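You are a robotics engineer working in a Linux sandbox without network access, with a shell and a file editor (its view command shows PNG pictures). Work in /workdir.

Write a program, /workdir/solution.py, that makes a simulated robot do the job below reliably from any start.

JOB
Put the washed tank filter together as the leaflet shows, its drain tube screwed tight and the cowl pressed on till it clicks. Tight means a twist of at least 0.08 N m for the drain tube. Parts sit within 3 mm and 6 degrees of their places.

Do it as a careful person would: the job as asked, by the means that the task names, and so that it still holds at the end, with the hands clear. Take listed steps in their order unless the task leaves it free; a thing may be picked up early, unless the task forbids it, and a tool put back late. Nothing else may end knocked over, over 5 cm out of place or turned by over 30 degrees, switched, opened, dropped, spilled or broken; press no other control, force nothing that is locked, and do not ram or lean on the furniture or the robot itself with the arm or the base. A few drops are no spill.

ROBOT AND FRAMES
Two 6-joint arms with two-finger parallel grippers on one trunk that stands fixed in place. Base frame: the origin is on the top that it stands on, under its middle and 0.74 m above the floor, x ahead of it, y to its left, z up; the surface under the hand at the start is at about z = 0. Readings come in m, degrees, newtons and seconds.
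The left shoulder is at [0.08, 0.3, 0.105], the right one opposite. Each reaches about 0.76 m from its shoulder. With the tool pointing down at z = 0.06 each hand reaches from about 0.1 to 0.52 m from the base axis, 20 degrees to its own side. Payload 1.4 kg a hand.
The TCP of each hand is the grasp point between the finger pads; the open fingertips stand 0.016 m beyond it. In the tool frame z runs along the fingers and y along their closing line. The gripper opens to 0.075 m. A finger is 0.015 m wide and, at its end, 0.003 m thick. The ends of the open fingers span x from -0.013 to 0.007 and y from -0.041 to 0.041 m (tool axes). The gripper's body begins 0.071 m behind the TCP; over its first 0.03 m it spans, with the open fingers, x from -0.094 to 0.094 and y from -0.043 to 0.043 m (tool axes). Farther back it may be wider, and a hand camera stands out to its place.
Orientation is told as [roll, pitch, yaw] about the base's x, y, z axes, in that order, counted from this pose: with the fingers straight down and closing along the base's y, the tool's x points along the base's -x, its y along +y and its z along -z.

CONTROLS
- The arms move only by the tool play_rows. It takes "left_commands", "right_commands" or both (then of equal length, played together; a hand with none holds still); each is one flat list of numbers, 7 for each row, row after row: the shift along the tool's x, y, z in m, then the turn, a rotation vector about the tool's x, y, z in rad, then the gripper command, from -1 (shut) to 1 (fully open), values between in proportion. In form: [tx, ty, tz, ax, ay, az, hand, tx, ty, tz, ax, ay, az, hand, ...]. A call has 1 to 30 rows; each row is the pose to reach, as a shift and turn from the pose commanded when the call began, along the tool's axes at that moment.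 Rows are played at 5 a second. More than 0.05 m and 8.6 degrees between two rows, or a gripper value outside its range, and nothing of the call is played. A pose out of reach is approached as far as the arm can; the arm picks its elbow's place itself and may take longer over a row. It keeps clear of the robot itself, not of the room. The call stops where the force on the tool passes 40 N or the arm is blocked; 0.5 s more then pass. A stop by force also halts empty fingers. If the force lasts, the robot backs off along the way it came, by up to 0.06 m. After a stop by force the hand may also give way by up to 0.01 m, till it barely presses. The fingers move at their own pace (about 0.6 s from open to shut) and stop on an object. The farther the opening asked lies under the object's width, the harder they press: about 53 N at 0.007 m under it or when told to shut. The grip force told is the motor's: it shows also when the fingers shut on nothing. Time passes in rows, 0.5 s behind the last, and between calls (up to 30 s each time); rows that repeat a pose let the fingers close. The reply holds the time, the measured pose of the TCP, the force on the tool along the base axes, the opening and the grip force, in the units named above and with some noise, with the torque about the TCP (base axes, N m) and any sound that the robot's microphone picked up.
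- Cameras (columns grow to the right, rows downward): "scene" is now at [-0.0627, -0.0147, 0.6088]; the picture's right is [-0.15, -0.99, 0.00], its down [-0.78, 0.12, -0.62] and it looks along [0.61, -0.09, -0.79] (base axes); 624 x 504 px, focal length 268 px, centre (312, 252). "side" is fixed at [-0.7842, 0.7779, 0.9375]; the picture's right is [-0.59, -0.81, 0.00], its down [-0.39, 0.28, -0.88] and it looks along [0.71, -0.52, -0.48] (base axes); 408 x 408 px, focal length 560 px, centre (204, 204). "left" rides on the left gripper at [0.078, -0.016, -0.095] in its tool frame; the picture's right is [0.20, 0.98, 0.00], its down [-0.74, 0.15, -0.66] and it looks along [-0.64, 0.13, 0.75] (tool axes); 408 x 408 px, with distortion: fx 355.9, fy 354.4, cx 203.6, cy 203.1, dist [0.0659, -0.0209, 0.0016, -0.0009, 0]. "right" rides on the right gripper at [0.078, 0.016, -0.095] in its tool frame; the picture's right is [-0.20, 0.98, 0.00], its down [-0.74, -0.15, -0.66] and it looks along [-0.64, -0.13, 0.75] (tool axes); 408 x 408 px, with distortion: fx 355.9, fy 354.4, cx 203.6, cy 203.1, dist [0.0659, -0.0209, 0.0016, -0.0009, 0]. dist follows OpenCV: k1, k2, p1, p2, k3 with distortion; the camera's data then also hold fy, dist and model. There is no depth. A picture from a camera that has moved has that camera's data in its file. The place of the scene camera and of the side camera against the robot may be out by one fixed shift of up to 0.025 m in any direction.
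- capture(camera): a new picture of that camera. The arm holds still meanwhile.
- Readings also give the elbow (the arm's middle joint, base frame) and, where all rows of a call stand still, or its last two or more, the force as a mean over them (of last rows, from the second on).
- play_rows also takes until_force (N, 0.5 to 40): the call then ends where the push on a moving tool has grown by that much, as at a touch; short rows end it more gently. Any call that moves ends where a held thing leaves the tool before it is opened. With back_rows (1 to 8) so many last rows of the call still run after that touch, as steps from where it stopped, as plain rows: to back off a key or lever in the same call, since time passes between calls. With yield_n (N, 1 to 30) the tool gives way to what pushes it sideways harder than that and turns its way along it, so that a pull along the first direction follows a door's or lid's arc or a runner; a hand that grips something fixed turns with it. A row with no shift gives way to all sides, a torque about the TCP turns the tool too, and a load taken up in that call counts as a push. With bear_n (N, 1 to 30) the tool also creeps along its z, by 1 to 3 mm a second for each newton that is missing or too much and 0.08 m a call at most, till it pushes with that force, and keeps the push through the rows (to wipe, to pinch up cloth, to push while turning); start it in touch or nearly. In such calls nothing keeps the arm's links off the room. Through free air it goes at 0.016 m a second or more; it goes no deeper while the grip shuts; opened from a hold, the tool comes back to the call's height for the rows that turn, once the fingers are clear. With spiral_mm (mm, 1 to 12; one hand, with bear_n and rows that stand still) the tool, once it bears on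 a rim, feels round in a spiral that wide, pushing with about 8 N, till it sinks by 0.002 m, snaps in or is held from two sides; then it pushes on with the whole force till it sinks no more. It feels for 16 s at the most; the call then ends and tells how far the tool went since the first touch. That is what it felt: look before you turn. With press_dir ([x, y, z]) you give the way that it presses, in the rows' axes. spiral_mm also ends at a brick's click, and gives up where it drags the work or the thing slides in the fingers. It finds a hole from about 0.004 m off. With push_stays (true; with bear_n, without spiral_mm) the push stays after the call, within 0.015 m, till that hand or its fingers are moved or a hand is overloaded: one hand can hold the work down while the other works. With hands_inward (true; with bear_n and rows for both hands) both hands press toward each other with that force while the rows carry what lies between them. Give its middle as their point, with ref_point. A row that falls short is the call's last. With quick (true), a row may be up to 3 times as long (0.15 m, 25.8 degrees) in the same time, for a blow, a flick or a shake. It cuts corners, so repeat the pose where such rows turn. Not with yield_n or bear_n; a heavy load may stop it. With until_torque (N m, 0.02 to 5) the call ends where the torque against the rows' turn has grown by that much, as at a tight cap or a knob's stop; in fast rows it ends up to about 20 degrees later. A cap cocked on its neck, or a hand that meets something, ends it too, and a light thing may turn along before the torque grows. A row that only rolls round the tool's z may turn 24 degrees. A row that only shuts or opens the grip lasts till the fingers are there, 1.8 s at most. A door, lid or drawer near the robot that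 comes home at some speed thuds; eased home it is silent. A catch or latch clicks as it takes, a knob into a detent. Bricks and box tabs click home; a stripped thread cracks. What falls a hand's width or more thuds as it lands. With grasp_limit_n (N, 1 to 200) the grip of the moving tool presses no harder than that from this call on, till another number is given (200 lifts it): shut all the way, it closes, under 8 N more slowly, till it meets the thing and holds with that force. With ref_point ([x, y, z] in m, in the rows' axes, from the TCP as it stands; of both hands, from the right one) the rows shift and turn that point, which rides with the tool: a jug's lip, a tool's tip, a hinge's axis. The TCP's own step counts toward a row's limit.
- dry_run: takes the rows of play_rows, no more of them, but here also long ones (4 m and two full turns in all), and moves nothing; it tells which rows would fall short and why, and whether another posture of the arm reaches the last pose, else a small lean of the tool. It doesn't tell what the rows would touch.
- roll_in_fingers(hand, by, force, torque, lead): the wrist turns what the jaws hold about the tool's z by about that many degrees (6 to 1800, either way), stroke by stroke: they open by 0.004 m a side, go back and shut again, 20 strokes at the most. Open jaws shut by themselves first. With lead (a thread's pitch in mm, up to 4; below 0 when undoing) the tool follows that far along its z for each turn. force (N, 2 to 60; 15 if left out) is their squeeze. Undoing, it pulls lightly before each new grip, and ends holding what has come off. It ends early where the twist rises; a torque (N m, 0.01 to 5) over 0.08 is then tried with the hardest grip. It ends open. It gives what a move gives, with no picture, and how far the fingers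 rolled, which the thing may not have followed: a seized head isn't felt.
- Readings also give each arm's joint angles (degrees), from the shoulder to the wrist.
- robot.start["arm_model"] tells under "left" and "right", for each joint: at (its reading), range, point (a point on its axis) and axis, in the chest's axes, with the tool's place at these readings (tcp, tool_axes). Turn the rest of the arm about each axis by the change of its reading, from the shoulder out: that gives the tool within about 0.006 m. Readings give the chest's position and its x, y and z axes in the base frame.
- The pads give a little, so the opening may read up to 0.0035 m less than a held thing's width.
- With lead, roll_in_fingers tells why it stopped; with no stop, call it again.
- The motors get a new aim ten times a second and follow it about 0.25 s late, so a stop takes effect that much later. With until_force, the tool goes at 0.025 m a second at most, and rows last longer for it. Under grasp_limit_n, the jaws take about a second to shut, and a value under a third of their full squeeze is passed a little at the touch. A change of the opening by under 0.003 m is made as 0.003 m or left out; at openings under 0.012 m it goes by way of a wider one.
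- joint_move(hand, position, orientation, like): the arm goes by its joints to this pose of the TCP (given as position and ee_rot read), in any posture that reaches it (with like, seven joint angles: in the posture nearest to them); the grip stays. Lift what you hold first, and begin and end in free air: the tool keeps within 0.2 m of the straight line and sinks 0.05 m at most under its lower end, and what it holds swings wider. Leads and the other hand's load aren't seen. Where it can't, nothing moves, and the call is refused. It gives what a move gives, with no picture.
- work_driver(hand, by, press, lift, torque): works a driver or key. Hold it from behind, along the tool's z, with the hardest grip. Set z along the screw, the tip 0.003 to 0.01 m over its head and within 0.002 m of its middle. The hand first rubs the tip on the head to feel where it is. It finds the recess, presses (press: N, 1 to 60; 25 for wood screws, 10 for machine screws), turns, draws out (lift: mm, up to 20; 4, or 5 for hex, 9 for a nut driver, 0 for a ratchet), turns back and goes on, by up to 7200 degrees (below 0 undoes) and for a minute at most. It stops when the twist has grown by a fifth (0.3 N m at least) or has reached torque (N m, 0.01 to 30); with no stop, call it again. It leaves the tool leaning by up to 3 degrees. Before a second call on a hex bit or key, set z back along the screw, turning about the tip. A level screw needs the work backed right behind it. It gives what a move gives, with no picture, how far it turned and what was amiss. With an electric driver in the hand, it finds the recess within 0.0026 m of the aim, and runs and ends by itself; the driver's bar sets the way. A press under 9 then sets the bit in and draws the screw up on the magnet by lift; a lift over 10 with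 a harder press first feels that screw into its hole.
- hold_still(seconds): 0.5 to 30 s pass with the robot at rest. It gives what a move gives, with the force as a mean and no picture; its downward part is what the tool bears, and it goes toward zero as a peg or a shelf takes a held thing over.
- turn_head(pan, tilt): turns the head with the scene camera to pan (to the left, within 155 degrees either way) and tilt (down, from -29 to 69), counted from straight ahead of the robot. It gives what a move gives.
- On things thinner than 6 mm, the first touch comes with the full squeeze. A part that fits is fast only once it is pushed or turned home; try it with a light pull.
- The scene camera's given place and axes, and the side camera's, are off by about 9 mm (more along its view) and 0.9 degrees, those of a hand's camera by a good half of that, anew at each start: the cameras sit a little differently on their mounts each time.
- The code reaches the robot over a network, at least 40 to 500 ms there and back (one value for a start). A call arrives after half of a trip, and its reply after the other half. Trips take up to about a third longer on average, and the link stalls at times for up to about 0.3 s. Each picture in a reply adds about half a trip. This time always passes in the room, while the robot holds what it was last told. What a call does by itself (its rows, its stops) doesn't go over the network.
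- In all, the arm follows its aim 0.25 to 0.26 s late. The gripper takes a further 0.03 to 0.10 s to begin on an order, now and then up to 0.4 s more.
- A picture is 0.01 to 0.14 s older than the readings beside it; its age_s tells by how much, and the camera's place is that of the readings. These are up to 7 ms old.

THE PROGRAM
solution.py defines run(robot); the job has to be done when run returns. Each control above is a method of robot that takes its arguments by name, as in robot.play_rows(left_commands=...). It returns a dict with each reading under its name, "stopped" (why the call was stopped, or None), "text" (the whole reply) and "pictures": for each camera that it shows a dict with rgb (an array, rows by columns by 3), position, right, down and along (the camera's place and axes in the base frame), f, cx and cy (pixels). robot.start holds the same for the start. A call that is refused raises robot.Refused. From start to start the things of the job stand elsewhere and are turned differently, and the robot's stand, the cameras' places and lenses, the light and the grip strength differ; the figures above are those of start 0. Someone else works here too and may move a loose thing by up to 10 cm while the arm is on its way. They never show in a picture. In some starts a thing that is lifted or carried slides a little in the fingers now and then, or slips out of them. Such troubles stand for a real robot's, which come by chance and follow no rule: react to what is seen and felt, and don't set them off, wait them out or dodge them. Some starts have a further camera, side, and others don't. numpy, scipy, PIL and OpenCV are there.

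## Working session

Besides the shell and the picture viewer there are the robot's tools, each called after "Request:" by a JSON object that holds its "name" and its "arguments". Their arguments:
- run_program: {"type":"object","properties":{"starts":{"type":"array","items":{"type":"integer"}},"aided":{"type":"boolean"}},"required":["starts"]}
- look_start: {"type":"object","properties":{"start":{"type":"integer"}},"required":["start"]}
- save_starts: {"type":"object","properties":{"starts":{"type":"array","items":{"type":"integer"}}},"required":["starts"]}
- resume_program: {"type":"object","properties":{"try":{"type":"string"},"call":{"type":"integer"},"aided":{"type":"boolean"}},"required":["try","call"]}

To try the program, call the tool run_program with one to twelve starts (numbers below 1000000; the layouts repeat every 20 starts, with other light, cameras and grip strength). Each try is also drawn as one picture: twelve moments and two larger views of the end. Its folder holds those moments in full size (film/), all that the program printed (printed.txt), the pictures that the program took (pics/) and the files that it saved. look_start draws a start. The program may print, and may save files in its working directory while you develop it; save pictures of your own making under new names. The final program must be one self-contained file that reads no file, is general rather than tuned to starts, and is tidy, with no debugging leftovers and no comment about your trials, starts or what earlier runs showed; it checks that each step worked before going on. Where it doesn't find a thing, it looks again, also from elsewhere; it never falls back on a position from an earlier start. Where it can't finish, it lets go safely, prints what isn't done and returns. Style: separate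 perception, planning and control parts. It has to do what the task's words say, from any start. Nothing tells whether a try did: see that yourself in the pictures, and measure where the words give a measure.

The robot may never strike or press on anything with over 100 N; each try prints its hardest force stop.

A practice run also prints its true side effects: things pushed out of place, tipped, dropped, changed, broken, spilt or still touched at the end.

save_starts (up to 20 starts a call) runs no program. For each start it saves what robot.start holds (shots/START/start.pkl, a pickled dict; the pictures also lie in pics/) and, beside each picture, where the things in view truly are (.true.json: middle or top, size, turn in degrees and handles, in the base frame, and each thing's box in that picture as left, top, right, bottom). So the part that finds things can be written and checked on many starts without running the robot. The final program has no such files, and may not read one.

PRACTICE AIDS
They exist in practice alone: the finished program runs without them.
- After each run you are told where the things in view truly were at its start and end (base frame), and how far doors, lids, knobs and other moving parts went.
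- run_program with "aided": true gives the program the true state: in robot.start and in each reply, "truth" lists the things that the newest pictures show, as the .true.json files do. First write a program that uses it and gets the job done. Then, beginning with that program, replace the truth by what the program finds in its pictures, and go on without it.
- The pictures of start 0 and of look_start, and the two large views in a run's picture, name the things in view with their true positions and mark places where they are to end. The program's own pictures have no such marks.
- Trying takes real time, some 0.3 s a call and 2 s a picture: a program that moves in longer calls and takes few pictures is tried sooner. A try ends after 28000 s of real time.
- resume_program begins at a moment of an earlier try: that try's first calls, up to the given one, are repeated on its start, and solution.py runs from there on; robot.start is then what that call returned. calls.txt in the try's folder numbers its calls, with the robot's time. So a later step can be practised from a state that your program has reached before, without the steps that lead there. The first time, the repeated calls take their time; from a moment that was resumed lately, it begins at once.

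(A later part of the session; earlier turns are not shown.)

```bash
cd /workdir && cat src/5_control.py
```

```text
# ======================================================================================
# Control
# ======================================================================================

class Arm:
    """Moves one soft arm so that its tool truly gets where it should."""

    TRAVEL_ROW, LONGEST_ROW = (28 * MM, 7 * DEG), (46 * MM, 8.2 * DEG)
    FRICTION, SCATTER, LOST = 0.25 * DEG, 0.14 * DEG, 3 * DEG

    def __init__(self, robot, world, hand):
        self.robot, self.world, self.hand = robot, world, hand
        self.kinematics = world.arms[hand]
        self.grip, self.pinch, self.heard_click, self.reply = 1.0, None, False, robot.start
        self._lose_aim()

    @property
    def tool(self):
        return self.world.tool(self.hand)

    @property
    def gap(self):
        return self.world.gaps[self.hand]

    @property
    def fingertips(self):
        return apply(self.tool, [0, 0, FINGERTIP])

    @property
    def twist(self):
        """The torque with which something resists a clockwise turn of the tool about the vertical."""
        return self.reply[self.hand + "_wrist_torque"][2]

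    def _lose_aim(self):
        """The aim is the reading at which the arm would rest without friction or contact."""
        self.aim, self.aim_doubt = self.world.joints[self.hand].copy(), (2 * self.FRICTION) ** 2

    def _learn_aim(self, moved):
        self.aim_doubt += (0.04 * DEG) ** 2 + (0.005 * moved) ** 2
        gain = self.aim_doubt / (self.aim_doubt + self.SCATTER ** 2)
        self.aim = self.aim + gain * (self.world.joints[self.hand] - self.aim)
        self.aim_doubt *= 1 - gain

    def _pace(self, path):
        """How far the tool shifts and turns between rows of joint angles."""
        frames = self.kinematics.forward(path)
        return np.linalg.norm(difference(frames[1:], frames[:-1]).reshape(-1, 2, 3), axis=-1)

    def _play(self, aims, **options):
        """Plays aims, in as many rows and calls as that takes. True if they ran to their end."""
        path = np.array([self.aim, *aims])
        counts = (self._pace(path) / self.LONGEST_ROW).max(1).astype(int) + 1
        aims = np.concatenate([np.linspace(a, b, count + 1)[1:] for a, b, count in zip(path, path[1:], counts)])
        return all(self._call(aims[i:i + 30], **options) for i in range(0, len(aims), 30))

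    def _call(self, aims, **options):
        steps = inverse(self.kinematics.forward(self.aim)) @ self.kinematics.forward(aims)
        rows = np.c_[difference(steps, np.eye(4)), np.full(len(aims), self.grip)]
        self.reply = self.robot.play_rows(**{self.hand + "_commands": rows.ravel().tolist()}, **options)
        self.world.read(self.reply)
        self.heard_click |= any(sound in (self.reply.get("heard") or "") for sound in ("snap", "click"))
        stopped, short = self.reply["stopped"] or "", re.search(r"out of reach.*?row (\d+)", self.reply["text"])
        if stopped:
            self._lose_aim()
        elif short:
            self.aim, self.aim_doubt = np.array([self.aim, *aims][int(short[1]) - 1]), self.LOST ** 2
        else:
            self.aim = np.array(aims[-1])
        if self.pinch is not None and ("left the tool" in stopped or self.gap < self.pinch - 6 * MM):
            self.pinch = None
            raise StepFailed("the part slipped out of the fingers")
        return not (stopped or short)

    def _aims(self, postures):
        """The readings at which the arm truly has these postures."""
        def error(readings):
            return self.world.joint_error(self.hand, readings)

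        return np.array([posture - error(posture - error(posture)) for posture in postures])

    def _follow(self, postures, free=True, push=0.0, **options):
        """Passes through true postures. Each joint is led by its friction, and twice that just before the end.

        A free move must not be stopped; one in contact tells whether it ran to its end.
        """
        start, aims = self.world.joints[self.hand], self._aims(postures)
        leads = np.clip(np.diff([start, *aims], axis=0) * len(aims) / (0.08 * DEG), -1, 1) * self.FRICTION
        rows = np.array([*(aims + leads)[:-1], aims[-1] + 2 * leads[-1], aims[-1]])
        arrived = self._play(self.kinematics.loaded(rows, push), **options)
        if free:
            self._learn_aim(np.linalg.norm(aims[-1] - start))
        if free and not arrived:
            raise StepFailed(f"the {self.hand} arm was {self.reply['stopped'] or 'at the end of its reach'}")
        return arrived

    def _posture(self, goal):
        joints, margin = self.world.solve(self.hand, goal)
        if np.min(margin) < -3 * DEG:
            raise StepFailed("a pose is out of the arm's reach")
        return joints

    def travel(self, goal):
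        """Goes to a pose by a clear way."""
        world, load = self.world, self.world.carried(self.hand)
        room = Room(world, self.hand, self.gap, *load, carrying=bool(load),
                    other_posture=world.true_joints(other_hand(self.hand)))
        for posture in room.route(world.true_joints(self.hand), self._posture(goal)):
            start = world.true_joints(self.hand)
            count = int(20 * (self._pace(np.linspace(start, posture, 21)) / self.TRAVEL_ROW).max()) + 2
            shares = np.r_[np.arange(count - 1) + 0.6, count - 1] / (count - 1)
            self._follow(start + np.outer(shares, posture - start))

    def move(self, goal, step=8 * MM, free=True):
        """Goes straight to a pose."""
        change = difference(goal, self.tool)
        count = int(max(np.linalg.norm(change[:3]) / step, np.linalg.norm(change[3:]) / (4 * DEG))) + 1
        self._follow(self._posture(between(self.tool, goal, np.arange(1, count + 1) / count)), free)

    def move_within_reach(self, goal):
        """Goes straight towards a pose, as far as the joints allow."""
        way = between(self.tool, goal, np.linspace(0, 1, 9))
        margins = self.world.solve(self.hand, way)[1]
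        self.move(way[np.cumprod(margins >= min(margins[0], 2 * DEG)).sum() - 1])

    def settle(self, goal, point=(0, 0, FINGERTIP), across=0.45 * MM, along=1.2 * MM):
        """Nudges the tool against its joints' friction until a point that rides with it is in place."""
        misses = []
        for leeway in np.linspace(1, 2, 8):
            misses.append(apply(goal, point) - apply(self.tool, point))
            swing = np.linalg.norm(difference(goal, self.tool)[3:])
            if np.hypot(*misses[-1][:2]) < leeway * across and abs(misses[-1][2]) < leeway * along and swing < 1.2 * DEG:
                return
            if len(misses) > 3 and np.linalg.norm(np.mean(misses[-3:], 0)) > 3.5 * MM:
                self.aim_doubt = self.LOST ** 2
                raise StepFailed(f"something holds the {self.hand} hand back")
            self.move(goal)

    def press(self, goal, force):
        """Bears down on a pose with about this force, then takes the load off."""
        loaded = self.kinematics.loaded(self._aims([self._posture(goal)]), force)[0]
        self._play([*np.linspace(self.aim, loaded, int(force / 3) + 4)[1:], loaded, loaded, loaded])
        self._play(np.linspace(self.aim, self.world.joints[self.hand], 4)[1:])
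        self.world.shake(self.hand)

    def swing(self, axis, tool, end, push=None, **options):
        """Takes a tool pose, given in a frame, round that frame's z axis from where it is to an angle.

        With a push the tool is in contact; then the result tells whether the turn ran to its end.
        """
        start = difference(inverse(axis) @ self.tool, tool)[5]
        angles = np.linspace(start, end, int(abs(end - start) / (7 * DEG)) + 2)[1:]
        postures = self._posture(axis @ spun(angles) @ tool)
        return self._follow(postures, push is None, push or 0.0, **options)

    def open(self, gap):
        self.pinch, self.grip = None, 2 * min(gap, FULL_GAP) / FULL_GAP - 1
        self._play([self.aim] * 2)

    def grasp(self, width, force):
        """Shuts the fingers and checks that they meet something of this width."""
        self.pinch, self.grip = None, -1.0
        self._play([self.aim] * 3, grasp_limit_n=force)
        if abs(self.gap + 1 * MM - width) > 4 * MM:
            raise StepFailed(f"the fingers shut to {self.gap / MM:.0f} mm on a part of {width / MM:.0f} mm")
        self.pinch = self.gap


class Scout:
    """Aims the cameras to keep the world's estimate true, and finds what has gone astray."""

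    NEARBY = 0.13
    SURVEY = [np.array([x, y, 0]) for x in (0.2, 0.42) for y in (-0.4, -0.2, 0, 0.2, 0.4)]

    def __init__(self, robot, world, arms):
        self.robot, self.world, self.arms, self.eyes = robot, world, arms, Eyes(world)
        self.oriented, self.picture, self.first_overview = set(), None, None
        self.close_qualities = {}

    def is_parked(self, hand):
        return np.linalg.norm(difference(parking_pose(self.world, hand), self.arms[hand].tool)[:3]) < 40 * MM

    def park(self, *hands):
        for hand in hands:
            if not self.is_parked(hand):
                self.arms[hand].travel(parking_pose(self.world, hand))

    def use(self, hand):
        """Clears the other arm away. The first time, the hand gets its bearings from a safe height."""
        self.park(other_hand(hand))
        if hand not in self.oriented:
            self.oriented.add(hand)
            for name in filter(self.world.knows, ("sump", "board") if hand == "left" else ("board", "sump")):
                self.view(self.world.middle(name), 0.27, hands=[hand])
        return self.arms[hand]

    def attend(self, hand, spot, goal):
        """Aims the idle hand's camera at a spot too, out of the way of a hand that is going to a pose there."""
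        world, idle = self.world, other_hand(hand)
        tool = plan_view(world, idle, spot, 0.28, other_postures=[world.true_joints(hand), world.solve(hand, goal)[0]])
        if tool is not None:
            with contextlib.suppress(StepFailed):
                self.arms[idle].travel(tool)
            self.look(hand)

    def look(self, camera):
        """Gives the things' qualities in a new picture. A hand that attends the one with this camera looks first."""
        if camera in HANDS and not self.is_parked(other_hand(camera)):
            self._read(other_hand(camera))
        return self._read(camera)

    def _read(self, camera):
        """Follows all things in a new picture. One that has left its place is sought nearby."""
        world = self.world
        self.picture = self.eyes.open(camera, self.robot.capture(camera=camera)["pictures"][camera])
        qualities = self.eyes.follow(self.picture)
        for name in world.carried(None):
            if name in qualities and max(qualities.get(member, 0) for member in (name, *world.carried(name))) <= Eyes.GOOD:
                stance, least = stance_of(world.frame(name)), max(Eyes.GOOD, qualities[name] + 0.2)
                found = self.eyes.find(self.picture, name, [stance], world.middle(name), self.NEARBY, least)
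                qualities[name] = max(qualities[name], found)
        top = world.topmost()
        if camera in HANDS and qualities.get(top, 1) < Eyes.FAIR:
            least = max(Eyes.FAIR, qualities[top] + 0.15)
            found = self.eyes.find(self.picture, top, ["stacked"], world.middle(top), 10 * MM, least)
            qualities[top] = max(qualities[top], found)
        self.close_qualities.update(qualities if camera in HANDS else {})
        return qualities

    def watch(self, camera, *groups, least=Eyes.GONE):
        """Looks, and fails if a group of things that belong together has moved or doesn't show where it should."""
        frames = [self.world.frame(names[0]) for names in groups]
        qualities = self.look(camera)
        for names, before in zip(groups, frames):
            rated = {name: qualities[name] for name in names if name in qualities} or {names[0]: Eyes.GOOD}
            moved = not self.world.holder(names[0]) and self.world.has_moved(names[0], before)
            if moved or max(rated.values()) <= least or min(rated.values()) < Eyes.NO_TRACE:
                raise StepFailed(f"the {names[0] if moved else min(rated, key=rated.get)} is not where it was")
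        return qualities

    def view(self, spot, distance, bearing=0.0, hands=HANDS):
        """Looks at a spot with the nearest empty hand that can get there, or else from the head."""
        for hand in sorted(hands, key=lambda hand: reach_cost(self.world, hand, pose(spot))):
            tool = None if self.world.carried(hand) else plan_view(self.world, hand, spot, distance, bearing)
            if tool is not None:
                arm = self.use(hand)
                with contextlib.suppress(StepFailed):
                    arm.travel(tool)
                    return self.look(hand)
        return self.overview()

    def overview(self):
        self.park(*HANDS)
        return self.look("scene")

    def take_stock(self):
        """Finds the things as they are laid out."""
        world = self.world
        for hand in HANDS:
            self.eyes.calibrate(hand, self.robot.start["pictures"][hand])
        self.robot.turn_head(pan=3, tilt=56)
        self.overview()
        self.first_overview = self.picture
        for name in THINGS:
            searches = [(["upright"], TABLE_MIDDLE, 0.4)]
            if name == "tube" and world.knows("board"):
                searches = [(["upright"], apply(world.frame("board"), HOLDER.at), 10 * MM, Eyes.GONE),
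                            (["lying"], world.middle("board"), self.NEARBY, Eyes.FAIR)]
            elif name in PARTS and world.knows("board"):
                searches = [(["upright"], world.middle("board"), self.NEARBY)]
            any(self.eyes.find(self.picture, name, *search) for search in searches)

    def locate(self, name):
        """Makes sure of a thing: where it is thought to be, else from the head, else with the hands' cameras."""
        world, mistaken = self.world, []
        laid_out = world.middle("board") if name in PARTS else TABLE_MIDDLE
        last = (world.middle(name) if world.knows(name) else world.last_seen.get(name, laid_out)) * [1, 1, 0]
        searches = [(True, TABLE_MIDDLE, max(TABLE_SPAN), self.first_overview)] * 3
        searches += [(False, last, 0.2, None), (True, last, self.NEARBY, None)]
        searches += [(False, spot, 0.2, None) for spot in sorted(self.SURVEY, key=lambda spot: np.linalg.norm(spot - last))]
        found = world.knows(name)
        while not (found and self._inspect(name)):
            if not searches:
                raise ThingLost(f"the {name} can't be found")
            from_head, spot, span, since = searches.pop(0)
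            if name in PARTS:
                world.forget(name)
            self.overview() if from_head else self.view(spot, 0.32)
            found = self.eyes.find(self.picture, name, stances_for(name), spot, span, since=since, ruled_out=mistaken * from_head)
            mistaken += [world.middle(name)] if found else []
        if name in PARTS and np.linalg.norm((world.frame(name) - world.frame("sump"))[:2, 3]) < 15 * MM:
            world.hand_over(name, "sump")

    def _inspect(self, name):
        """Whether close looks from two sides agree on how a thing lies. It may be hidden from one side.

        The mesh has no colour of its own, so other round edges can half pass for it.
        """
        world, earlier, fruitless = self.world, None, 0
        agreeing = Eyes.FAIR if name == "mesh" else Eyes.GOOD
        for bearing in np.array([0, 50, -50, 0]) * DEG:
            quality = self.view(world.middle(name), 0.2 if name in PARTS else 0.3, bearing).get(name, 0)
            if self.picture.camera not in HANDS:
                break
            least = Eyes.FAIR if earlier is None else max(Eyes.FAIR, quality + 0.1)
            found = self.eyes.find(self.picture, name, stances_for(name), world.middle(name), 40 * MM, least)
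            if earlier is not None and (found or quality > agreeing) and not world.has_moved(name, earlier):
                return True
            if found or quality > Eyes.CLEAR:
                earlier = world.frame(name)
            elif fruitless:
                break
            else:
                fruitless += 1
        return False
```

```bash
cd /workdir && sed -n 1,400p src/3_perception.py
```

```text
# ======================================================================================
# Perception: fitting a model to a picture
# ======================================================================================

def ramp(values, low, high):
    return np.clip((values - low) / (high - low), 0, 1)


def sample(image, pixels):
    """Interpolated image values at an array of pixels with two leading axes; zero outside."""
    return cv2.remap(image, np.ascontiguousarray(pixels, np.float32), None, cv2.INTER_LINEAR)


class Picture:
    """One camera picture with its lens, its colour classes and the directions of its edges."""

    def __init__(self, camera, data):
        self.camera = camera
        axes = Rotation.from_matrix(np.column_stack([data["right"], data["down"], data["along"]]))
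        self.told = pose(data["position"], axes.as_matrix())
        self.focal = np.array([data["f"], data.get("fy", data["f"])])
        self.centre = np.array([data["cx"], data["cy"]])
        self.lens = list(data.get("dist", [0] * 5))
        self.rgb = cv2.GaussianBlur(self._balanced(np.asarray(data["rgb"], np.float32)), (0, 0), 0.6)
        self.size = np.array(self.rgb.shape[1::-1])
        self.tints = self._tints()
        self.grain = self._grain()
        self.robot_parts = []

    @staticmethod
    def _balanced(rgb):
        """The picture scaled so that the pale table and paper come out neutral, at 1."""
        pixels = rgb[::4, ::4].reshape(-1, 3)
        pale = pixels[pixels.min(1) >= np.percentile(pixels.min(1), 85)]
        white = np.median(pale, 0)
        return rgb / np.clip(white, max(0.75 * white.max(), 110), None)

    def _tints(self):
        red, green, blue = np.moveaxis(self.rgb, -1, 0)
        light = self.rgb.max(-1)
        scale = light + 0.08
        chroma = light - self.rgb.min(-1)
        cool = (blue - red) / scale
        dusky = ramp(cool, -0.18, 0.02) * ramp(light, 0.9, 0.7)
        return {RED: ramp((red - green) / (light + 0.02), 0.25, 0.45) * ramp((green - blue) / scale, 0.25, 0.15),
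                YELLOW: ramp((np.minimum(red, green) - blue) / scale, 0.18, 0.36),
                BLUE: ramp(cool, 0.3, 0.55),
                BLACK: ramp(light, 0.5, 0.3) * ramp(chroma, 0.22, 0.12),
                GREY: ramp(chroma / scale, 0.55, 0.35) * np.maximum(dusky, ramp(cool, 0.03, 0.08)),
                STEEL: ramp(cool, -0.4, -0.2)}

    def _grain(self):
        """Per pixel the cosine and sine of twice the edge's normal, shrunk where the edge is weak."""
        shade = np.sqrt(self.rgb + 0.02)
        dx, dy = (cv2.Scharr(shade, cv2.CV_32F, *order) / 32 for order in ((1, 0), (0, 1)))
        xx, yy, xy = (dx * dx).sum(-1), (dy * dy).sum(-1), (dx * dy).sum(-1)
        return np.dstack([xx - yy, 2 * xy]) / (xx + yy + 0.012 ** 2)[..., None]

    def changes_since(self, earlier):
        """A mask of where the picture differs from an earlier one of the same view."""
        contrast = cv2.GaussianBlur(np.abs(self.rgb - earlier.rgb).max(-1), (0, 0), 1.5)
        return self.free() * cv2.dilate((contrast > 0.08).astype(np.float32), np.ones((3, 3)))

    def project(self, points):
        """Pixels of points in the camera's frame; those behind it land far outside."""
        depth = np.maximum(points[..., 2], 1 * MM)
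        x, y = points[..., 0] / depth, points[..., 1] / depth
        k1, k2, p1, p2, k3 = self.lens
        square = np.minimum(x * x + y * y, 1.5)
        gain = 1 + square * (k1 + square * (k2 + square * k3))
        bent = [x * gain + p2 * square + np.clip(2 * x * (p1 * y + p2 * x), -0.1, 0.1),
                y * gain + p1 * square + np.clip(2 * y * (p1 * y + p2 * x), -0.1, 0.1)]
        return np.stack(bent, -1) * self.focal + self.centre

    def draw(self, outline, frames):
        """Pixels of an outline at one or many poses, and its outward normals there."""
        pixels = self.project(apply(frames, outline.points))
        along = unit(self.project(apply(frames, outline.points + 0.1 * MM * outline.along)) - pixels)
        normals = along[..., ::-1] * [1, -1]
        outward = self.project(apply(frames, outline.points + 0.1 * MM * outline.outward)) - pixels
        return pixels, np.where((normals * outward).sum(-1, keepdims=True) < 0, -normals, normals)

    def cover(self, image, points, grow):
        """Blanks the convex hull of points (camera frame) in an image, grown by some pixels."""
        points = points[points[:, 2] > 10 * MM]
        if len(points) > 2:
            hull = cv2.convexHull(np.clip(self.project(points), -5000, 5000).round().astype(np.int32))
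            cv2.fillConvexPoly(image, hull, 0)
            cv2.polylines(image, [hull], True, 0, 2 * grow)

    def free(self, depth=np.inf):
        """A mask that leaves out those of the robot's parts that begin nearer than a depth."""
        mask = np.ones(self.rgb.shape[:2], np.float32)
        for points, grow in self.robot_parts:
            if points[:, 2].min() < depth:
                self.cover(mask, points, grow)
        return mask

    def tint_at(self, outline, pixels, blur=0):
        """For pixels of shape (many, points, 2): how much each has the colour of its outline point."""
        values = np.zeros(pixels.shape[:2], np.float32)
        for tint in set(outline.tint) - {PLAIN}:
            image = cv2.GaussianBlur(self.tints[tint], (0, 0), blur) if blur else self.tints[tint]
            values[:, outline.tint == tint] = sample(image, pixels[:, outline.tint == tint])
        return values

    def agreement(self, pixels, normals, blur=0):
        """How well the picture's edges run across the normals, from -1 to 1."""
        grain = sample(cv2.GaussianBlur(self.grain, (0, 0), blur) if blur else self.grain, pixels)
        x, y = normals[..., 0], normals[..., 1]
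        return grain[..., 0] * (x * x - y * y) + grain[..., 1] * 2 * x * y

    def rate(self, outline, frames, blur, free):
        """A rough score for many poses of an outline, forgiving of errors of about blur pixels."""
        pixels, normals = self.draw(outline, frames)
        probe = normals * (1 + blur)
        inside, outside = (self.tint_at(outline, pixels + side * probe, blur / 2) for side in (-1, 1))
        colour = outline.rim * (inside - 0.7 * outside)
        return (((1 + blur / 2) * self.agreement(pixels, normals, blur) + colour) * sample(free, pixels)).mean(1)

    def edges(self, outline, pixels, normals, reach):
        """The likeliest edge within reach of each pixel: its offset along the normal, and a weight."""
        offsets = np.arange(-reach - 1, reach + 1.1, 0.5)
        line = pixels + offsets[:, None, None] * normals
        beside = normals[:, ::-1] * [1.2, -1.2]
        colours = sum(sample(self.rgb, line + side * beside) for side in (-1, 0, 1)) / 3
        strength = np.linalg.norm(colours[2:] - colours[:-2], axis=-1)
        tints = np.pad(self.tint_at(outline, line), ((2, 2), (0, 0)), "edge")
        fall = np.clip(tints[:-6] - tints[6:], 0, 1) * outline.rim
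        before, middle, after = strength[:-2], strength[1:-1], strength[2:]
        offsets = offsets[2:-2, None]
        merit = ((middle >= before) & (middle > after) & (middle > 0.02)) * np.sqrt(middle) * (0.3 + fall[1:-1])
        merit = merit * np.exp(-0.5 * (offsets / (0.6 * reach)) ** 2)
        best = merit.argmax(0), np.arange(len(pixels))
        exact = offsets + 0.25 * (before - after) / np.minimum(before - 2 * middle + after, -1e-9)
        weight = (merit[best] > 0) * np.minimum(middle[best] / 0.08, 1)
        return np.where(weight > 0, exact[best], 0), weight * np.where(fall[1:-1][best] > 0.3, 1, min(1, 3 / reach) ** 2)


Sighting = namedtuple("Sighting", "frame root pull quality count surprise")


class Matcher:
    """Fits one thing to one picture; all frames are in the camera's frame, others may hide the thing."""

    FEWEST_POINTS = 14
    DRAWS = np.r_[np.zeros((1, 6)), np.random.default_rng(0).standard_normal((2000, 6)) * 1.4]

    def __init__(self, picture, thing, others, free):
        self.picture, self.thing, self.others, self.free = picture, thing, others, free
        self.pixels_apart = 4 if picture.camera in HANDS else 2

    def outline(self, frame, others=()):
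        eye = inverse(frame)[:3, 3]
        outline = self.thing.outline(eye, self.pixels_apart * np.linalg.norm(eye) / self.picture.focal[0])
        for other, place in others:
            inside = inverse(place)
            points = apply(inside @ frame, outline.points + 0.1 * MM * outline.outward)
            outline = outline.take(~other.hides(inside[:3, 3], points))
        return outline

    def in_view(self, outline, frame):
        pixels = self.picture.project(apply(frame, outline.points))
        framed = ((pixels > 4) & (pixels < self.picture.size - 5)).all(1)
        return outline.take(framed & (sample(self.free, pixels[None])[0] > 0.99) if framed.any() else framed)

    def slopes(self, outline, frame, normals):
        """How far each outline point moves along its normal (pixels) as the frame is nudged."""
        points = apply(frame, outline.points)
        moved = self.picture.project(points + 1e-6 * np.eye(3)[:, None]) - self.picture.project(points)
        push = (moved * normals).sum(-1).T / 1e-6
        return np.c_[push, np.cross(points - frame[:3, 3], push)]

    def refine(self, frame, expected, cov, reach):
        """Pulls the outline onto the nearest edges. The seventh unknown is how much silhouettes bloom."""
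        prior = np.pad(np.linalg.inv(cov), (0, 1))
        prior[6, 6] = 0.3 ** -2
        reaches = [r for r in (24, 16, 10, 7, 4.5) if r <= reach] + [3, 2.5, 2, 2]
        for count, reach in enumerate(reaches):
            if count % 3 == 0:
                outline = self.in_view(self.outline(frame, self.others), frame)
                if len(outline.points) < self.FEWEST_POINTS:
                    return None
            pixels, normals = self.picture.draw(outline, frame)
            offsets, weights = self.picture.edges(outline, pixels, normals, reach)
            slopes = np.c_[self.slopes(outline, frame, normals), outline.rim]
            weights = weights / (reach / 4) ** 2 / max(2, len(offsets) / 60)
            drawn_back = prior @ np.r_[difference(expected, frame), 0]
            step = np.zeros(7)
            for width in (reach / 2, reach / 3, reach / 4):
                weighted = slopes.T * weights / (1 + ((offsets - slopes @ step) / width) ** 2) ** 2
                step = np.linalg.solve(weighted @ slopes + prior, weighted @ offsets + drawn_back)
            fitted, frame = frame, nudged(frame, step[:6])
        root, pull = self._evidence(weighted @ slopes + np.diag([0] * 6 + [prior[6, 6]]), weighted @ offsets)
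        change = difference(frame, expected)
        return Sighting(frame, root, pull - root @ difference(frame, fitted), self.quality(outline, frame),
                        len(offsets), change @ prior[:6, :6] @ change)

    @staticmethod
    def _evidence(information, gradient):
        """The fit as six unit-noise equations root @ change = pull, none surer than the models are true."""
        share = information[:6, 6] / information[6, 6]
        gradient = gradient[:6] - share * gradient[6]
        information = information[:6, :6] - np.outer(share, information[6, :6])
        floor = np.r_[0.12 * MM, 0.12 * MM, 0.3 * MM, np.full(3, 0.15 * DEG)]
        values, vectors = np.linalg.eigh(information * np.outer(floor, floor))
        values = np.maximum(values, 1e-9)
        root = (vectors * np.sqrt(values / (1 + values))).T / floor
        return root, vectors.T @ (gradient * floor) / np.sqrt(values * (1 + values))

    def quality(self, outline, frame):
        """Near 1 where the picture has an edge right on all the outline and the right colour inside it.

        Edges that fall on one line count once, and those of one direction can't make up for those across it.
        """
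        pixels, normals = self.picture.draw(outline, frame[None])
        offsets, weights = self.picture.edges(outline, pixels[0], normals[0], 2)
        hits = np.maximum(self.picture.agreement(pixels, normals)[0], 0) * (weights > 0) / (1 + offsets ** 4)
        tinted = outline.rim & (outline.tint != PLAIN)
        wrong = 1 - self.picture.tint_at(outline, pixels - 2 * normals)[0, tinted]
        crowding = np.exp(-(((pixels - pixels[0, :, None]) / self.pixels_apart) ** 2).sum(-1)).sum(1)
        directions = normals[0, :, :, None] * normals[0, :, None] + 0.25 * np.eye(2)
        shares = (0.5 + outline.rim) / crowding
        found, wanted = (np.linalg.det(np.tensordot(each, directions, 1)) for each in (shares * hits, shares))
        return np.sqrt(abs(found) / wanted) * ramp(wrong.sum() / (outline.rim.sum() + 10), 0.9, 0.4)

    def quality_at(self, frame):
        outline = self.in_view(self.outline(frame, self.others), frame)
        return self.quality(outline, frame) if len(outline.points) >= self.FEWEST_POINTS else 0

    def track(self, expected, cov):
        """The best fit near an expected pose, or None where too little of the thing is in view."""
        cov = cov + spread(0.1, 0.05)
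        outline = self.outline(expected, self.others)
        shown = self.in_view(outline, expected)
        if len(shown.points) < self.FEWEST_POINTS:
            return None
        slopes = self.slopes(shown, expected, self.picture.draw(shown, expected)[1])
        doubt = np.sqrt(((slopes @ cov) * slopes).sum(1).mean())
        if len(shown.points) < min(10 * doubt, 50):
            return None
        starts, reach = [expected], 3
        if doubt > 1:
            blur = np.clip(doubt / 6, 1, 4)
            draws = self.DRAWS[:int(100 * min(doubt, 20))]
            frames = nudged(expected, draws @ np.linalg.cholesky(cov).T)
            scores = self.picture.rate(outline.thinned(150), frames, blur, self.free)
            starts, reach = self.leaders(frames, scores * (1 - 0.004 * (draws ** 2).sum(1)), 3), min(2 * doubt, 5 * blur)
        best = self._best(self.refine(start, expected, cov, reach) for start in starts)
        if best is None or isinstance(self.thing, Part):
            return best
        return self._best([best, *(self.refine(start, expected, cov, 4.5) for start in self._respun(best.frame, cov))])

    @staticmethod
    def _respun(frame, cov):
        """The frame turned about its axis as far as is in doubt: rings fit at any turn, and a plate's edges are faint."""
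        angles = np.arange(2 * DEG, 2.5 * np.sqrt(frame[:3, 2] @ cov[3:, 3:] @ frame[:3, 2]), 3 * DEG)
        return frame @ spun(np.r_[angles, -angles])

    def _best(self, sightings):
        return max(filter(None, sightings), key=self.merit, default=None)

    def search(self, frames, spacing, within):
        """The likeliest few of many poses that lie about spacing apart, by the edges within a mask."""
        pixels = self.picture.project(frames[:, :3, 3])
        frames = frames[((pixels > -20) & (pixels < self.picture.size + 20)).all(1)]
        if not len(frames):
            return []
        eyes = -np.einsum("nji,nj->ni", frames[:, :3, :3], frames[:, :3, 3])
        if isinstance(self.thing, Part):
            spin = about(2, np.arctan2(eyes[:, 1], eyes[:, 0]))
            frames, eyes = frames @ pose(rotation=spin), np.einsum("nji,nj->ni", spin, eyes)
        blur, free = max(1, spacing / 2 * self.picture.focal[0] / np.median(frames[:, 2, 3])), self.free * within
        aspects, scores = np.round(unit(eyes) * 4) @ [1, 10, 100], np.zeros(len(frames))
        for aspect in np.unique(aspects):
            alike = np.flatnonzero(aspects == aspect)
            outline = self.outline(frames[alike[len(alike) // 2]])
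            for most, share in ((16, 0.1), (90, 1)):
                for batch in np.array_split(alike, len(alike) // 5000 + 1):
                    scores[batch] = self.picture.rate(outline.thinned(most), frames[batch], blur, free)
                alike = alike[np.argsort(-scores[alike])]
                scores[alike[int(share * len(alike)) + 1:]] = -1
                alike = alike[:int(share * len(alike)) + 1]
        return self.leaders(frames, scores, 10, max(4, 3 * blur))

    def leaders(self, frames, scores, count, separation=4):
        """The best scoring poses that lie some pixels apart in the picture."""
        frames, chosen = frames[np.argsort(-scores)[:100 * count]], []
        marks = self.picture.project(apply(frames, [[0, 0, 0], [0, 0, 0.04]]))
        while len(frames) and len(chosen) < count:
            chosen.append(frames[0])
            apart = np.abs(marks - marks[0]).max((1, 2)) > separation
            frames, marks = frames[apart], marks[apart]
        return chosen

    def shows_enough(self, sighting, stance):
        """Whether a fit rests on so much of the outline that it isn't just some edge, as a flank easily is."""
        share = 0.5 if stance in ("lying", "leaning") else 0.38
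        return sighting.count > share * len(self.outline(sighting.frame, self.others).points)

    @staticmethod
    def merit(sighting):
        return sighting.quality * sighting.count ** 0.25 * (1 - 0.004 * sighting.surprise)


# ======================================================================================
# Perception: one estimate of the arms' errors, the cameras' mounts and the things' places
# ======================================================================================

class Filter:
    """An iterated Kalman filter over named blocks. A frame_of maps rows of states to frames."""

    def __init__(self):
        self.mean, self.cov, self.blocks = np.zeros(0), np.zeros((0, 0)), {}

    def put(self, name, mean, cov):
        if name not in self.blocks:
            self.blocks[name] = slice(len(self.mean), len(self.mean) + len(mean))
            self.mean, self.cov = np.pad(self.mean, (0, len(mean))), np.pad(self.cov, (0, len(mean)))
        block = self.blocks[name]
        self.cov[block, :] = self.cov[:, block] = 0
        self.mean[block], self.cov[block, block] = mean, cov

    def get(self, name, states=None):
        return (self.mean if states is None else states)[..., self.blocks[name]]

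    def loosen(self, name, cov):
        self.cov[self.blocks[name], self.blocks[name]] += cov

    def rewrite(self, name, mean, slope):
        """Replaces a block by a function of the state with this value and slope."""
        change = np.eye(len(self.mean))
        change[self.blocks[name]] = slope
        self.mean[self.blocks[name]], self.cov = mean, change @ self.cov @ change.T

    def fade(self, name, keep, sigma):
        block = self.blocks[name]
        self.rewrite(name, keep * self.mean[block], keep[:, None] * np.eye(len(self.mean))[block])
        self.loosen(name, np.diag((1 - keep ** 2) * sigma ** 2))

    def linearise(self, frame_of, mean=None):
        size = len(self.mean)
        frames = frame_of((self.mean if mean is None else mean) + 1e-6 * np.eye(size + 1, size, -1))
        return frames[0], difference(frames[1:], frames[0]).T / 1e-6

    def predict(self, frame_of):
        frame, slope = self.linearise(frame_of)
        return frame, slope @ self.cov @ slope.T

    def absorb(self, frame_of, sighting):
        mean = self.mean
        for _ in range(3):
            frame, slope = self.linearise(frame_of, mean)
            slope = sighting.root @ slope
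            gain = np.linalg.solve(slope @ self.cov @ slope.T + np.eye(6), slope @ self.cov).T
            miss = sighting.pull - sighting.root @ difference(frame, sighting.frame)
            mean = self.mean + gain @ (miss + slope @ (mean - self.mean))
        rest = np.eye(len(mean)) - gain @ slope
        self.mean, self.cov = mean, rest @ self.cov @ rest.T + gain @ gain.T


def read_pose(reply, hand):
    rotation = Rotation.from_euler("xyz", reply[hand + "_ee_rot"], degrees=True).as_matrix()
    return pose(reply[hand + "_position"], rotation @ FINGERS_DOWN)


class World:
    """Where the hands, the cameras and the things truly are, as far as readings and pictures tell.

    Each known thing has a carrier that it moves with: a hand, the sump, or None for the table.
    """

    PLAY = np.array([0.12, 0.1, 0.12, 0.15, 0.15, 0.15]) * DEG
    SAG = np.array([2.7, 3, 4]) * DEG

    def __init__(self, start):
        self.filter = Filter()
        self.arms = {hand: Kinematics(start, hand) for hand in HANDS}
        self.joints = {hand: self.arms[hand].solve(read_pose(start, hand))[0] for hand in HANDS}
        self.gaps, self.carriers, self.anchors, self.last_seen = {}, {}, {}, {}
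        self.filter.put("scene", np.zeros(6), spread(18, 1.0))
        for hand in HANDS:
            self.filter.put((hand, "offset"), np.zeros(6), np.eye(6) * (2.2 * DEG) ** 2)
            self.filter.put((hand, "sag"), self.SAG, np.eye(3) * (3 * DEG) ** 2)
            self.filter.put((hand, "play"), np.zeros(6), np.diag(self.PLAY ** 2))
            self.filter.put((hand, "mount"), np.zeros(6), spread([3, 3, 7], 0.4, CAMERA_MOUNTS[hand][:3, :3]))
        self.read(start)

    def read(self, reply):
        """Takes in the readings; what was known of a joint's play fades as it moves."""
        for hand in HANDS:
            joints = self.arms[hand].solve(read_pose(reply, hand))[0]
            moved = joints - self.joints[hand]
            self.filter.fade((hand, "play"), np.exp(-np.abs(moved) / (4 * DEG)), self.PLAY)
            self.filter.loosen((hand, "offset"), np.eye(6) * np.linalg.norm(moved) * (0.1 * DEG) ** 2)
            self.joints[hand], self.gaps[hand] = joints, reply[hand + "_finger_gap"]

    def joint_error(self, hand, joints, states=None):
```

```bash
cd /workdir && sed -n 401,770p src/3_perception.py; cat build.sh
```

```text
        """True minus read joint angles: fixed offsets, play, and sag for each metre that the hand overhangs a joint."""
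        bones = self.arms[hand].skeleton(joints)
        levers = (bones[3, :2] - bones[:3, :2]) @ [np.cos(joints[0]), np.sin(joints[0])] - [0.25, 0.2, 0.02]
        error = self.filter.get((hand, "offset"), states) + self.filter.get((hand, "play"), states)
        error[..., 1:4] += self.filter.get((hand, "sag"), states) * levers
        return error

    def true_joints(self, hand, states=None):
        return self.joints[hand] + self.joint_error(hand, self.joints[hand], states)

    def solve(self, hand, frames):
        """True joint angles for tool poses, and how far (rad) their readings stay from the arm's limits."""
        joints, margin = self.arms[hand].solve(frames)
        readings = joints - self.filter.get((hand, "offset"))
        return joints, np.where(margin > -1, self.arms[hand].margin(readings), -1.0)

    def tool(self, hand, states=None):
        return self.arms[hand].forward(self.true_joints(hand, states))

    def camera(self, picture, states=None):
        if picture.camera not in HANDS:
            return nudged(picture.told, self.filter.get("scene", states))
        mount = nudged(CAMERA_MOUNTS[picture.camera], self.filter.get((picture.camera, "mount"), states))
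        return self.tool(picture.camera, states) @ mount

    def local(self, name, states=None):
        """A thing's frame in that of its carrier."""
        return nudged(self.anchors[name], self.filter.get(name, states))

    def _carrier_frame(self, carrier, states):
        if carrier is None:
            return np.eye(4)
        return self.tool(carrier, states) if carrier in HANDS else self.frame(carrier, states)

    def frame(self, name, states=None):
        return self._carrier_frame(self.carriers[name], states) @ self.local(name, states)

    def middle(self, name):
        return apply(self.frame(name), UP * (PARTS[name].height / 2 if name in PARTS else 20 * MM))

    def has_moved(self, name, before):
        shift, swing = np.linalg.norm(difference(unspun(self.frame(name), before), before).reshape(2, 3), axis=1)
        return shift > 15 * MM or swing > 15 * DEG

    def knows(self, name):
        return name in self.carriers

    def holder(self, name):
        return self.carriers[name] if self.carriers.get(name) in HANDS else None

    def carried(self, carrier):
        return [name for name in self.carriers if self.carriers[name] == carrier]

    def stack(self):
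        return ["sump", *self.carried("sump")]

    def topmost(self):
        return max(self.carried("sump"), key=lambda name: self.middle(name)[2], default=None)

    def place(self, name, frame, cov, carrier=None):
        self.anchors[name], self.carriers[name] = inverse(self._carrier_frame(carrier, None)) @ frame, carrier
        self.filter.put(name, np.zeros(6), cov)

    def forget(self, name):
        if self.knows(name):
            self.last_seen[name] = self.middle(name)
            del self.carriers[name]

    def _restate(self, name, frame_of):
        self.anchors[name], slope = self.filter.linearise(frame_of)
        self.filter.rewrite(name, np.zeros(6), slope)

    def hand_over(self, name, carrier):
        self._restate(name, lambda states: inverse(self._carrier_frame(carrier, states)) @ self.frame(name, states))
        self.carriers[name] = carrier

    def swap_ends(self, name):
        self._restate(name, lambda states: self.local(name, states) @ PARTS[name].other_end)

    def displace(self, name, shift):
        """Takes a thing to have slid on its carrier by a shift along the base's axes."""
        self.anchors[name] = shifted(self.anchors[name], shift @ self._carrier_frame(self.carriers[name], None)[:3, :3])

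    def loosen(self, name, shift, swing):
        """Allows for a thing having moved by some mm and degrees along its carrier's axes, a held one about the pads."""
        lever = np.eye(6)
        if self.holder(name):
            lever[:3, 3:] = np.cross(np.eye(3), self.local(name)[:3, 3] - [0, 0, 10 * MM]).T
        self.filter.loosen(name, lever @ spread(shift, swing) @ lever.T)

    def jolt(self, name, slide, tip=0):
        """Allows for a thing having slid by some mm where it is; in the fingers it may also have tipped by some degrees."""
        if self.holder(name):
            self.loosen(name, [slide, 0.2 + slide / 8, slide], [0.4 + tip / 6, tip, 0.4 + tip / 6])
        elif self.carriers[name] and name != self.topmost():
            self.loosen(name, [1.5, 1.5, 1.2], 1.5)
        else:
            self.filter.loosen(name, resting_doubt(name, self.frame(name), slide, self.carriers[name] and "stacked"))

    def jolt_under_stack(self):
        """Allows for the sump lying a little beside the parts that are stacked on it."""
        riders = self.carried("sump")
        for rider in riders:
            self.hand_over(rider, None)
        self.loosen("sump", [2, 2, 0], [0, 0, 2])
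        for rider in riders:
            self.hand_over(rider, "sump")

    def shake(self, hand, times=1):
        """Allows for the play in an arm's joints having been taken up by a contact."""
        self.filter.loosen((hand, "play"), np.diag((times * self.PLAY) ** 2))

    def support(self, points):
        """The height of the table, the board or the sump's plate under points."""
        heights = np.zeros(points.shape[:-1])
        for name in filter(self.knows, SLABS):
            heights[np.abs(apply(inverse(self.frame(name)), points)[..., :2]).max(-1) < SLABS[name].half] = SLABS[name].top
        return heights


ON_THE_STACK = ("stacked", "perched")


def stances_for(name):
    """The ways in which a thing may have come to rest."""
    if name not in PARTS:
        return ["upright"]
    return ["upright", "lying", "leaning", *ON_THE_STACK] + ["inverted"] * (name not in (*ALIKE_AT_BOTH_ENDS, "tube"))


def stance_of(frame):
    return "upright" if frame[2, 2] > 0.7 else "inverted" if frame[2, 2] < -0.45 else "lying"


def resting_bodies(name, stance):
    """The frames that a part has in a stance, resting with its middle over the origin."""
    part = PARTS[name]
    steepest = 90 if name in ALIKE_AT_BOTH_ENDS else 170
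    leaning = np.array([70, 78, 100, 108] if name == "tube" else range(10, steepest, 22)) * DEG
    leans = {"upright": [0], "inverted": [np.pi], "lying": [np.pi / 2 - part.lying_slope], "leaning": leaning}[stance]
    return np.array([pose([-tipped[0, 2] * part.height / 2, 0, -(part.skin @ tipped[2]).min()], tipped)
                     for tipped in about(1, leans)])


def table_grid(world, middle, span, spacing):
    """Spots in a square of the table, as far as it lies before the leaflet and is not taken up by the robot's feet."""
    axes = [np.arange(at - span, at + span, spacing) for at in middle[:2]]
    spots = np.stack(np.meshgrid(*axes, [0.0]), -1).reshape(-1, 3)
    feet = [np.hypot(*(spots - foot)[:, :2].T) for foot in (HEAD_POST[0], *(arm.base for arm in world.arms.values()))]
    back = max((world.frame(name)[0, 3] + 0.145 for name in SLABS if world.knows(name)), default=np.inf)
    return spots[(np.abs(spots - TABLE_MIDDLE) <= TABLE_SPAN).all(1) & (np.min(feet, 0) > 0.09) & (spots[:, 0] < back)]


def resting_poses(world, name, stance, spots, spacing):
    """The poses in which a thing may rest on some spots.

    It is 'upright', 'lying' or 'inverted' on the table or 'leaning' on an edge there, or else 'stacked' on the sump's
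    axis or 'perched' on the stack's rim.
    """
    if name not in PARTS:
        return pose(spots[:, None], about(2, np.arange(-45, 45, 5) * DEG)).reshape(-1, 4, 4)
    size = max(PARTS[name].height, PARTS[name].radius)
    headings = [0.0] if stance in ("upright", "inverted") else np.arange(0, 2 * np.pi, 2.5 * spacing / size)
    if stance in ON_THE_STACK:
        (low, high, lean), axis = STACK_RESTS[name], world.frame("sump")[:3, 3]
        spots = spots[np.linalg.norm(spots - axis, axis=1) < 25 * MM] + high * MM * UP
        if stance == "stacked" and len(spots):
            return pose(axis + np.outer(np.arange(low, high, 2) * MM, UP))
        bodies = pose(rotation=about(1, np.arange(3, lean, 8) * DEG))
    else:
        spots, bodies = spots + np.outer(world.support(spots), UP), resting_bodies(name, stance)
    return (pose(spots[:, None, None], about(2, headings)[:, None]) @ bodies).reshape(-1, 4, 4)


def resting_doubt(name, frame, sideways, stance=None):
    """How well a resting thing's pose is known when its place is known to some mm. A perched or leaning one may lean any way."""
    if name not in PARTS:
        return spread([sideways, sideways, 0.2], [0.1, 0.1, 4])
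    if stance == "stacked":
        return spread([1.5, 1.5, 3], 1.5)
    if stance in ("perched", "leaning"):
        return spread([sideways, sideways, 5], 8)
    if stance_of(frame) == "lying":
        return spread([sideways, sideways, 3], [2.5, 2.5, 6])
    lean = 1.5 if name == "tube" and frame[2, 3] > 12 * MM else 0.4
    return spread([sideways, sideways, 0.3], [lean, lean, 0.1])


class Eyes:
    """Reads pictures into the world's estimate. A fit's quality tells whether a thing is there."""

    NO_TRACE, GONE, GOOD, FAIR, CLEAR, SURE = 0.15, 0.25, 0.4, 0.5, 0.6, 0.8
    SLIDES = (0, -12, 12, 24, 36)

    def __init__(self, world):
        self.world = world

    def open(self, camera, data):
        """A picture in which what the robot itself covers is marked."""
        picture, world = Picture(camera, data), self.world
        to_camera = inverse(world.camera(picture))
        for hand in HANDS:
            fingers, body = gripper_blocks(hand, world.gaps[hand])
            for block in (*fingers, *body[:1 if hand == camera else None]):
                picture.robot_parts.append((apply(to_camera @ world.tool(hand), block), 3))
            middles, radii = arm_balls(world.arms[hand], world.true_joints(hand))
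            ring = about(2, np.arange(8) * 45 * DEG)[:, :, 0]
            balls = apply(to_camera, middles)[:, None] + 0.8 * radii[:, None, None] * ring
            for pair in zip(balls, balls[1:]) if hand != camera else ():
                picture.robot_parts.append((np.concatenate(pair), 1))
        return picture

    def calibrate(self, hand, data):
        """Learns from the open fingers' silhouette where the camera sits on its hand."""
        picture, world = Picture(hand, data), self.world
        free = picture.free()
        free[int(0.85 * picture.size[1]):] = 0

        def frame_of(states):
            return inverse(world.camera(picture, states)) @ world.tool(hand, states)

        matcher = Matcher(picture, Thing(Fingers(world.gaps[hand])), [], free)
        self._accept(frame_of, matcher.track(*world.filter.predict(frame_of)))

    def _accept(self, frame_of, sighting):
        good = sighting is not None and sighting.quality > self.GOOD and sighting.surprise < 60
        if good:
            self.world.filter.absorb(frame_of, sighting)
        return good

    def _matcher(self, picture, name, free, riders=()):
        """A matcher for a thing, taken as one with the parts named as its riders."""
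        world, to_camera = self.world, inverse(self.world.camera(picture))
        others = [(THINGS[other], to_camera @ world.frame(other)) for other in world.carriers.keys() - {name, *riders}]
        shapes = [PARTS[rider].shapes[0].moved_to(world.local(rider)[:3, 3]) for rider in riders]
        return Matcher(picture, Thing(*THINGS[name].shapes, *shapes) if riders else THINGS[name], others, free)

    def _tracker(self, picture, name):
        """A matcher for a thing that is about where it is expected, so that the robot doesn't hide it from behind."""
        depths = apply(self._frame_of(picture, name)(None), PARTS[name].skin)[:, 2] if name in PARTS else np.inf
        return self._matcher(picture, name, picture.free(np.max(depths) + 30 * MM))

    def _frame_of(self, picture, name):
        return lambda states: inverse(self.world.camera(picture, states)) @ self.world.frame(name, states)

    def follow(self, picture):
        """Tracks all things and gives their qualities; those that the picture can't judge are left out."""
        def plainness(name):
            matcher, frame = self._tracker(picture, name), self._frame_of(picture, name)(None)
            shown = matcher.in_view(matcher.outline(frame, matcher.others), frame)
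            return len(shown.points) + 3 * np.isin(shown.tint, (RED, YELLOW, BLUE)).sum()

        names = [name for name in self.world.carriers if picture.camera in HANDS or not self.world.holder(name)]
        qualities = {}
        for name in sorted(names, key=plainness, reverse=True):
            seen = {other for other, quality in qualities.items() if quality > self.GOOD and not self.world.holder(other)}
            quality = self._track(picture, name, seen)
            if quality is not None:
                qualities[name] = quality
        return qualities

    def _track(self, picture, name, seen):
        """Fits the thing where expected, and also as if it or the arm had been jolted, given what is seen already."""
        world, frame_of = self.world, self._frame_of(picture, name)
        matcher, held = self._tracker(picture, name), world.holder(name)
        sighting = matcher.track(*world.filter.predict(frame_of))
        (quality, count), calm = (sighting.quality, sighting.count) if sighting else (0, 0), world.filter.cov.copy()
        base = "sump" if name in world.stack() else name
        pinned = base == "sump" and seen.intersection(world.stack())
        glimpsed_under_stack = name == "sump" and pinned and count < 100
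        if quality < self.SURE and not glimpsed_under_stack:
            if name != "sump":
                world.jolt(name, 5, 8)
            if picture.camera in HANDS and not seen and not held:
                world.shake(picture.camera, 4)
            if base == "sump" and quality < self.GOOD and not self._is_there(matcher, frame_of):
                if not pinned:
                    world.jolt("sump", 5)
                elif name == "sump":
                    world.jolt_under_stack()
            slid, wider = self._track_wider(matcher, frame_of, self.SLIDES if held and quality < self.FAIR else [0])
            if wider and wider.quality > max(self.GOOD, quality + (0.2 if name == "sump" else 0.1)):
                sighting, quality = wider, wider.quality
                world.displace(name, -slid * MM * UP)
                if wider.surprise > 12 and not (pinned or held):
                    world.jolt(base, 50)
            else:
                world.filter.cov = calm
        if self._accept(frame_of, sighting):
            return sighting.quality
        return min(quality, self.GOOD) if count > 50 and not glimpsed_under_stack else None

    def _is_there(self, matcher, frame_of):
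        """Whether a thing shows clearly within what is in doubt so far."""
        sighting = matcher.track(*self.world.filter.predict(frame_of))
        return sighting is not None and sighting.quality > self.CLEAR and sighting.surprise < 8

    def _track_wider(self, matcher, frame_of, slides):
        """Which of some downward slides (mm) of a thing fits best, and that fit."""
        expected, cov = self.world.filter.predict(frame_of)
        down = -UP @ self.world.camera(matcher.picture)[:3, :3]
        fits = [(slid, matcher.track(shifted(expected, slid * MM * down), cov)) for slid in slides]
        fits = [(slid, fit) for slid, fit in fits if fit and fit.count > 40]
        return max(fits, key=lambda pair: Matcher.merit(pair[1]), default=(0, None))

    def _unexplained(self, picture, name, stance):
        """A mask that leaves out the other things, as far as they might pass for a thing in this stance."""
        world, free = self.world, picture.free()
        blanks = [(other, PARTS[other].skin) for other in world.carried(None) if other in PARTS]
        if world.knows("sump") and name in PARTS and stance not in ON_THE_STACK:
            blanks += [("sump", WALL.skin()), *((other, PARTS[other].skin) for other in world.carried("sump"))]
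        if name in PARTS:
            blanks += [(other, strip) for other in SLABS if world.knows(other) for strip in SLABS[other].borders()]
        for other, points in blanks:
            if other != name:
                grow = 2 if picture.camera in HANDS else 1
                picture.cover(free, apply(inverse(world.camera(picture)) @ world.frame(other), points), grow)
        return free

    def _spots(self, picture, middle, span, spacing, within):
        """Spots in a square of the table from which a thing might reach into a mask of the picture."""
        spots = table_grid(self.world, middle, span, spacing)
        pixels = picture.project(apply(inverse(self.world.camera(picture)), spots + 20 * MM * UP))
        framed = ((pixels > -picture.size / 4) & (pixels < 1.25 * picture.size)).all(1)
        columns, rows = np.clip(pixels, 0, picture.size - 1).astype(int).T
        return spots[framed & (cv2.dilate(within, np.ones((5, 5)))[rows, columns] > 0)]

    def _odds(self, name, frame, stance):
        """How likely a thing is to rest at a frame: less so if it leans or is sunk, much less where another part is."""
        if name not in PARTS:
            return 1
        world, skin = self.world, apply(frame, PARTS[name].skin)
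        for other in (PARTS.keys() - {name}).intersection(world.carried(None)):
            if PARTS[name].distance(apply(inverse(frame) @ world.frame(other), PARTS[other].skin)).min() < -5 * MM:
                return 0.6
        sunk = (skin[:, 2] - world.support(skin)).min() < -5 * MM
        return 0.85 if sunk or stance in ("perched", "leaning") else 1

    def find(self, picture, name, stances, middle, span, least=GOOD, since=None, ruled_out=()):
        """Searches a square of the table for a thing, whatever was believed of it before. Gives the quality, or 0.

        A fit is judged both with and without the other things blanked out. Given an earlier picture of the same
        view, only what has changed since then is searched.
        """
        world = self.world
        camera, doubt = world.filter.predict(lambda states: world.camera(picture, states))
        to_camera, spacing = inverse(camera), 4 * MM if name in PARTS else 6 * MM
        swing, vague = np.kron(np.eye(2), to_camera[:3, :3]), spread(1, 0.3) if world.knows("board") else doubt
        within = picture.changes_since(since) if since else np.ones(picture.size[::-1], np.float32)
        spots = self._spots(picture, middle, span, spacing, within)
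        for spot in ruled_out:
            spots = spots[np.hypot(*(spots - spot)[:, :2].T) > 40 * MM]
        fits, matcher = [], self._matcher(picture, name, picture.free(), world.carried(name))
        for stance in stances:
            blanked = self._matcher(picture, name, self._unexplained(picture, name, stance), world.carried(name))
            for patch in [spots] if stance in ON_THE_STACK else np.array_split(spots, len(spots) // 3000 + 1):
                poses = to_camera @ resting_poses(world, name, stance, patch, spacing)
                for start in matcher.search(poses, spacing, within * (0.5 + blanked.free)):
                    sighting = matcher.track(start, swing @ (resting_doubt(name, camera @ start, 3, stance) + vague) @ swing.T)
                    if sighting and matcher.shows_enough(sighting, stance):
                        sighting = sighting._replace(quality=(sighting.quality + blanked.quality_at(sighting.frame)) / 2)
                        merit = self._odds(name, camera @ sighting.frame, stance) * Matcher.merit(sighting)
                        fits += [(merit, sighting, camera @ start, stance)] * bool(sighting.quality > least)
        if not fits:
            return 0
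        _, sighting, rest, stance = max(fits, key=lambda fit: fit[0])
        world.place(name, rest, resting_doubt(name, rest, 40, stance), "sump" if stance == "stacked" else None)
        world.filter.absorb(self._frame_of(picture, name), sighting)
        return sighting.quality
#!/bin/bash
# ./build.sh            -> final solution.py ; ./build.sh dev [extra.py] -> with dev hooks
cd /workdir
cat src/[0-9]_*.py > dev/core.py
if [ "$1" = dev ]; then cat dev/core.py dev/hooks.py $2 > solution.py; elif [ "$1" = final ]; then cp dev/core.py solution.py; fi
```

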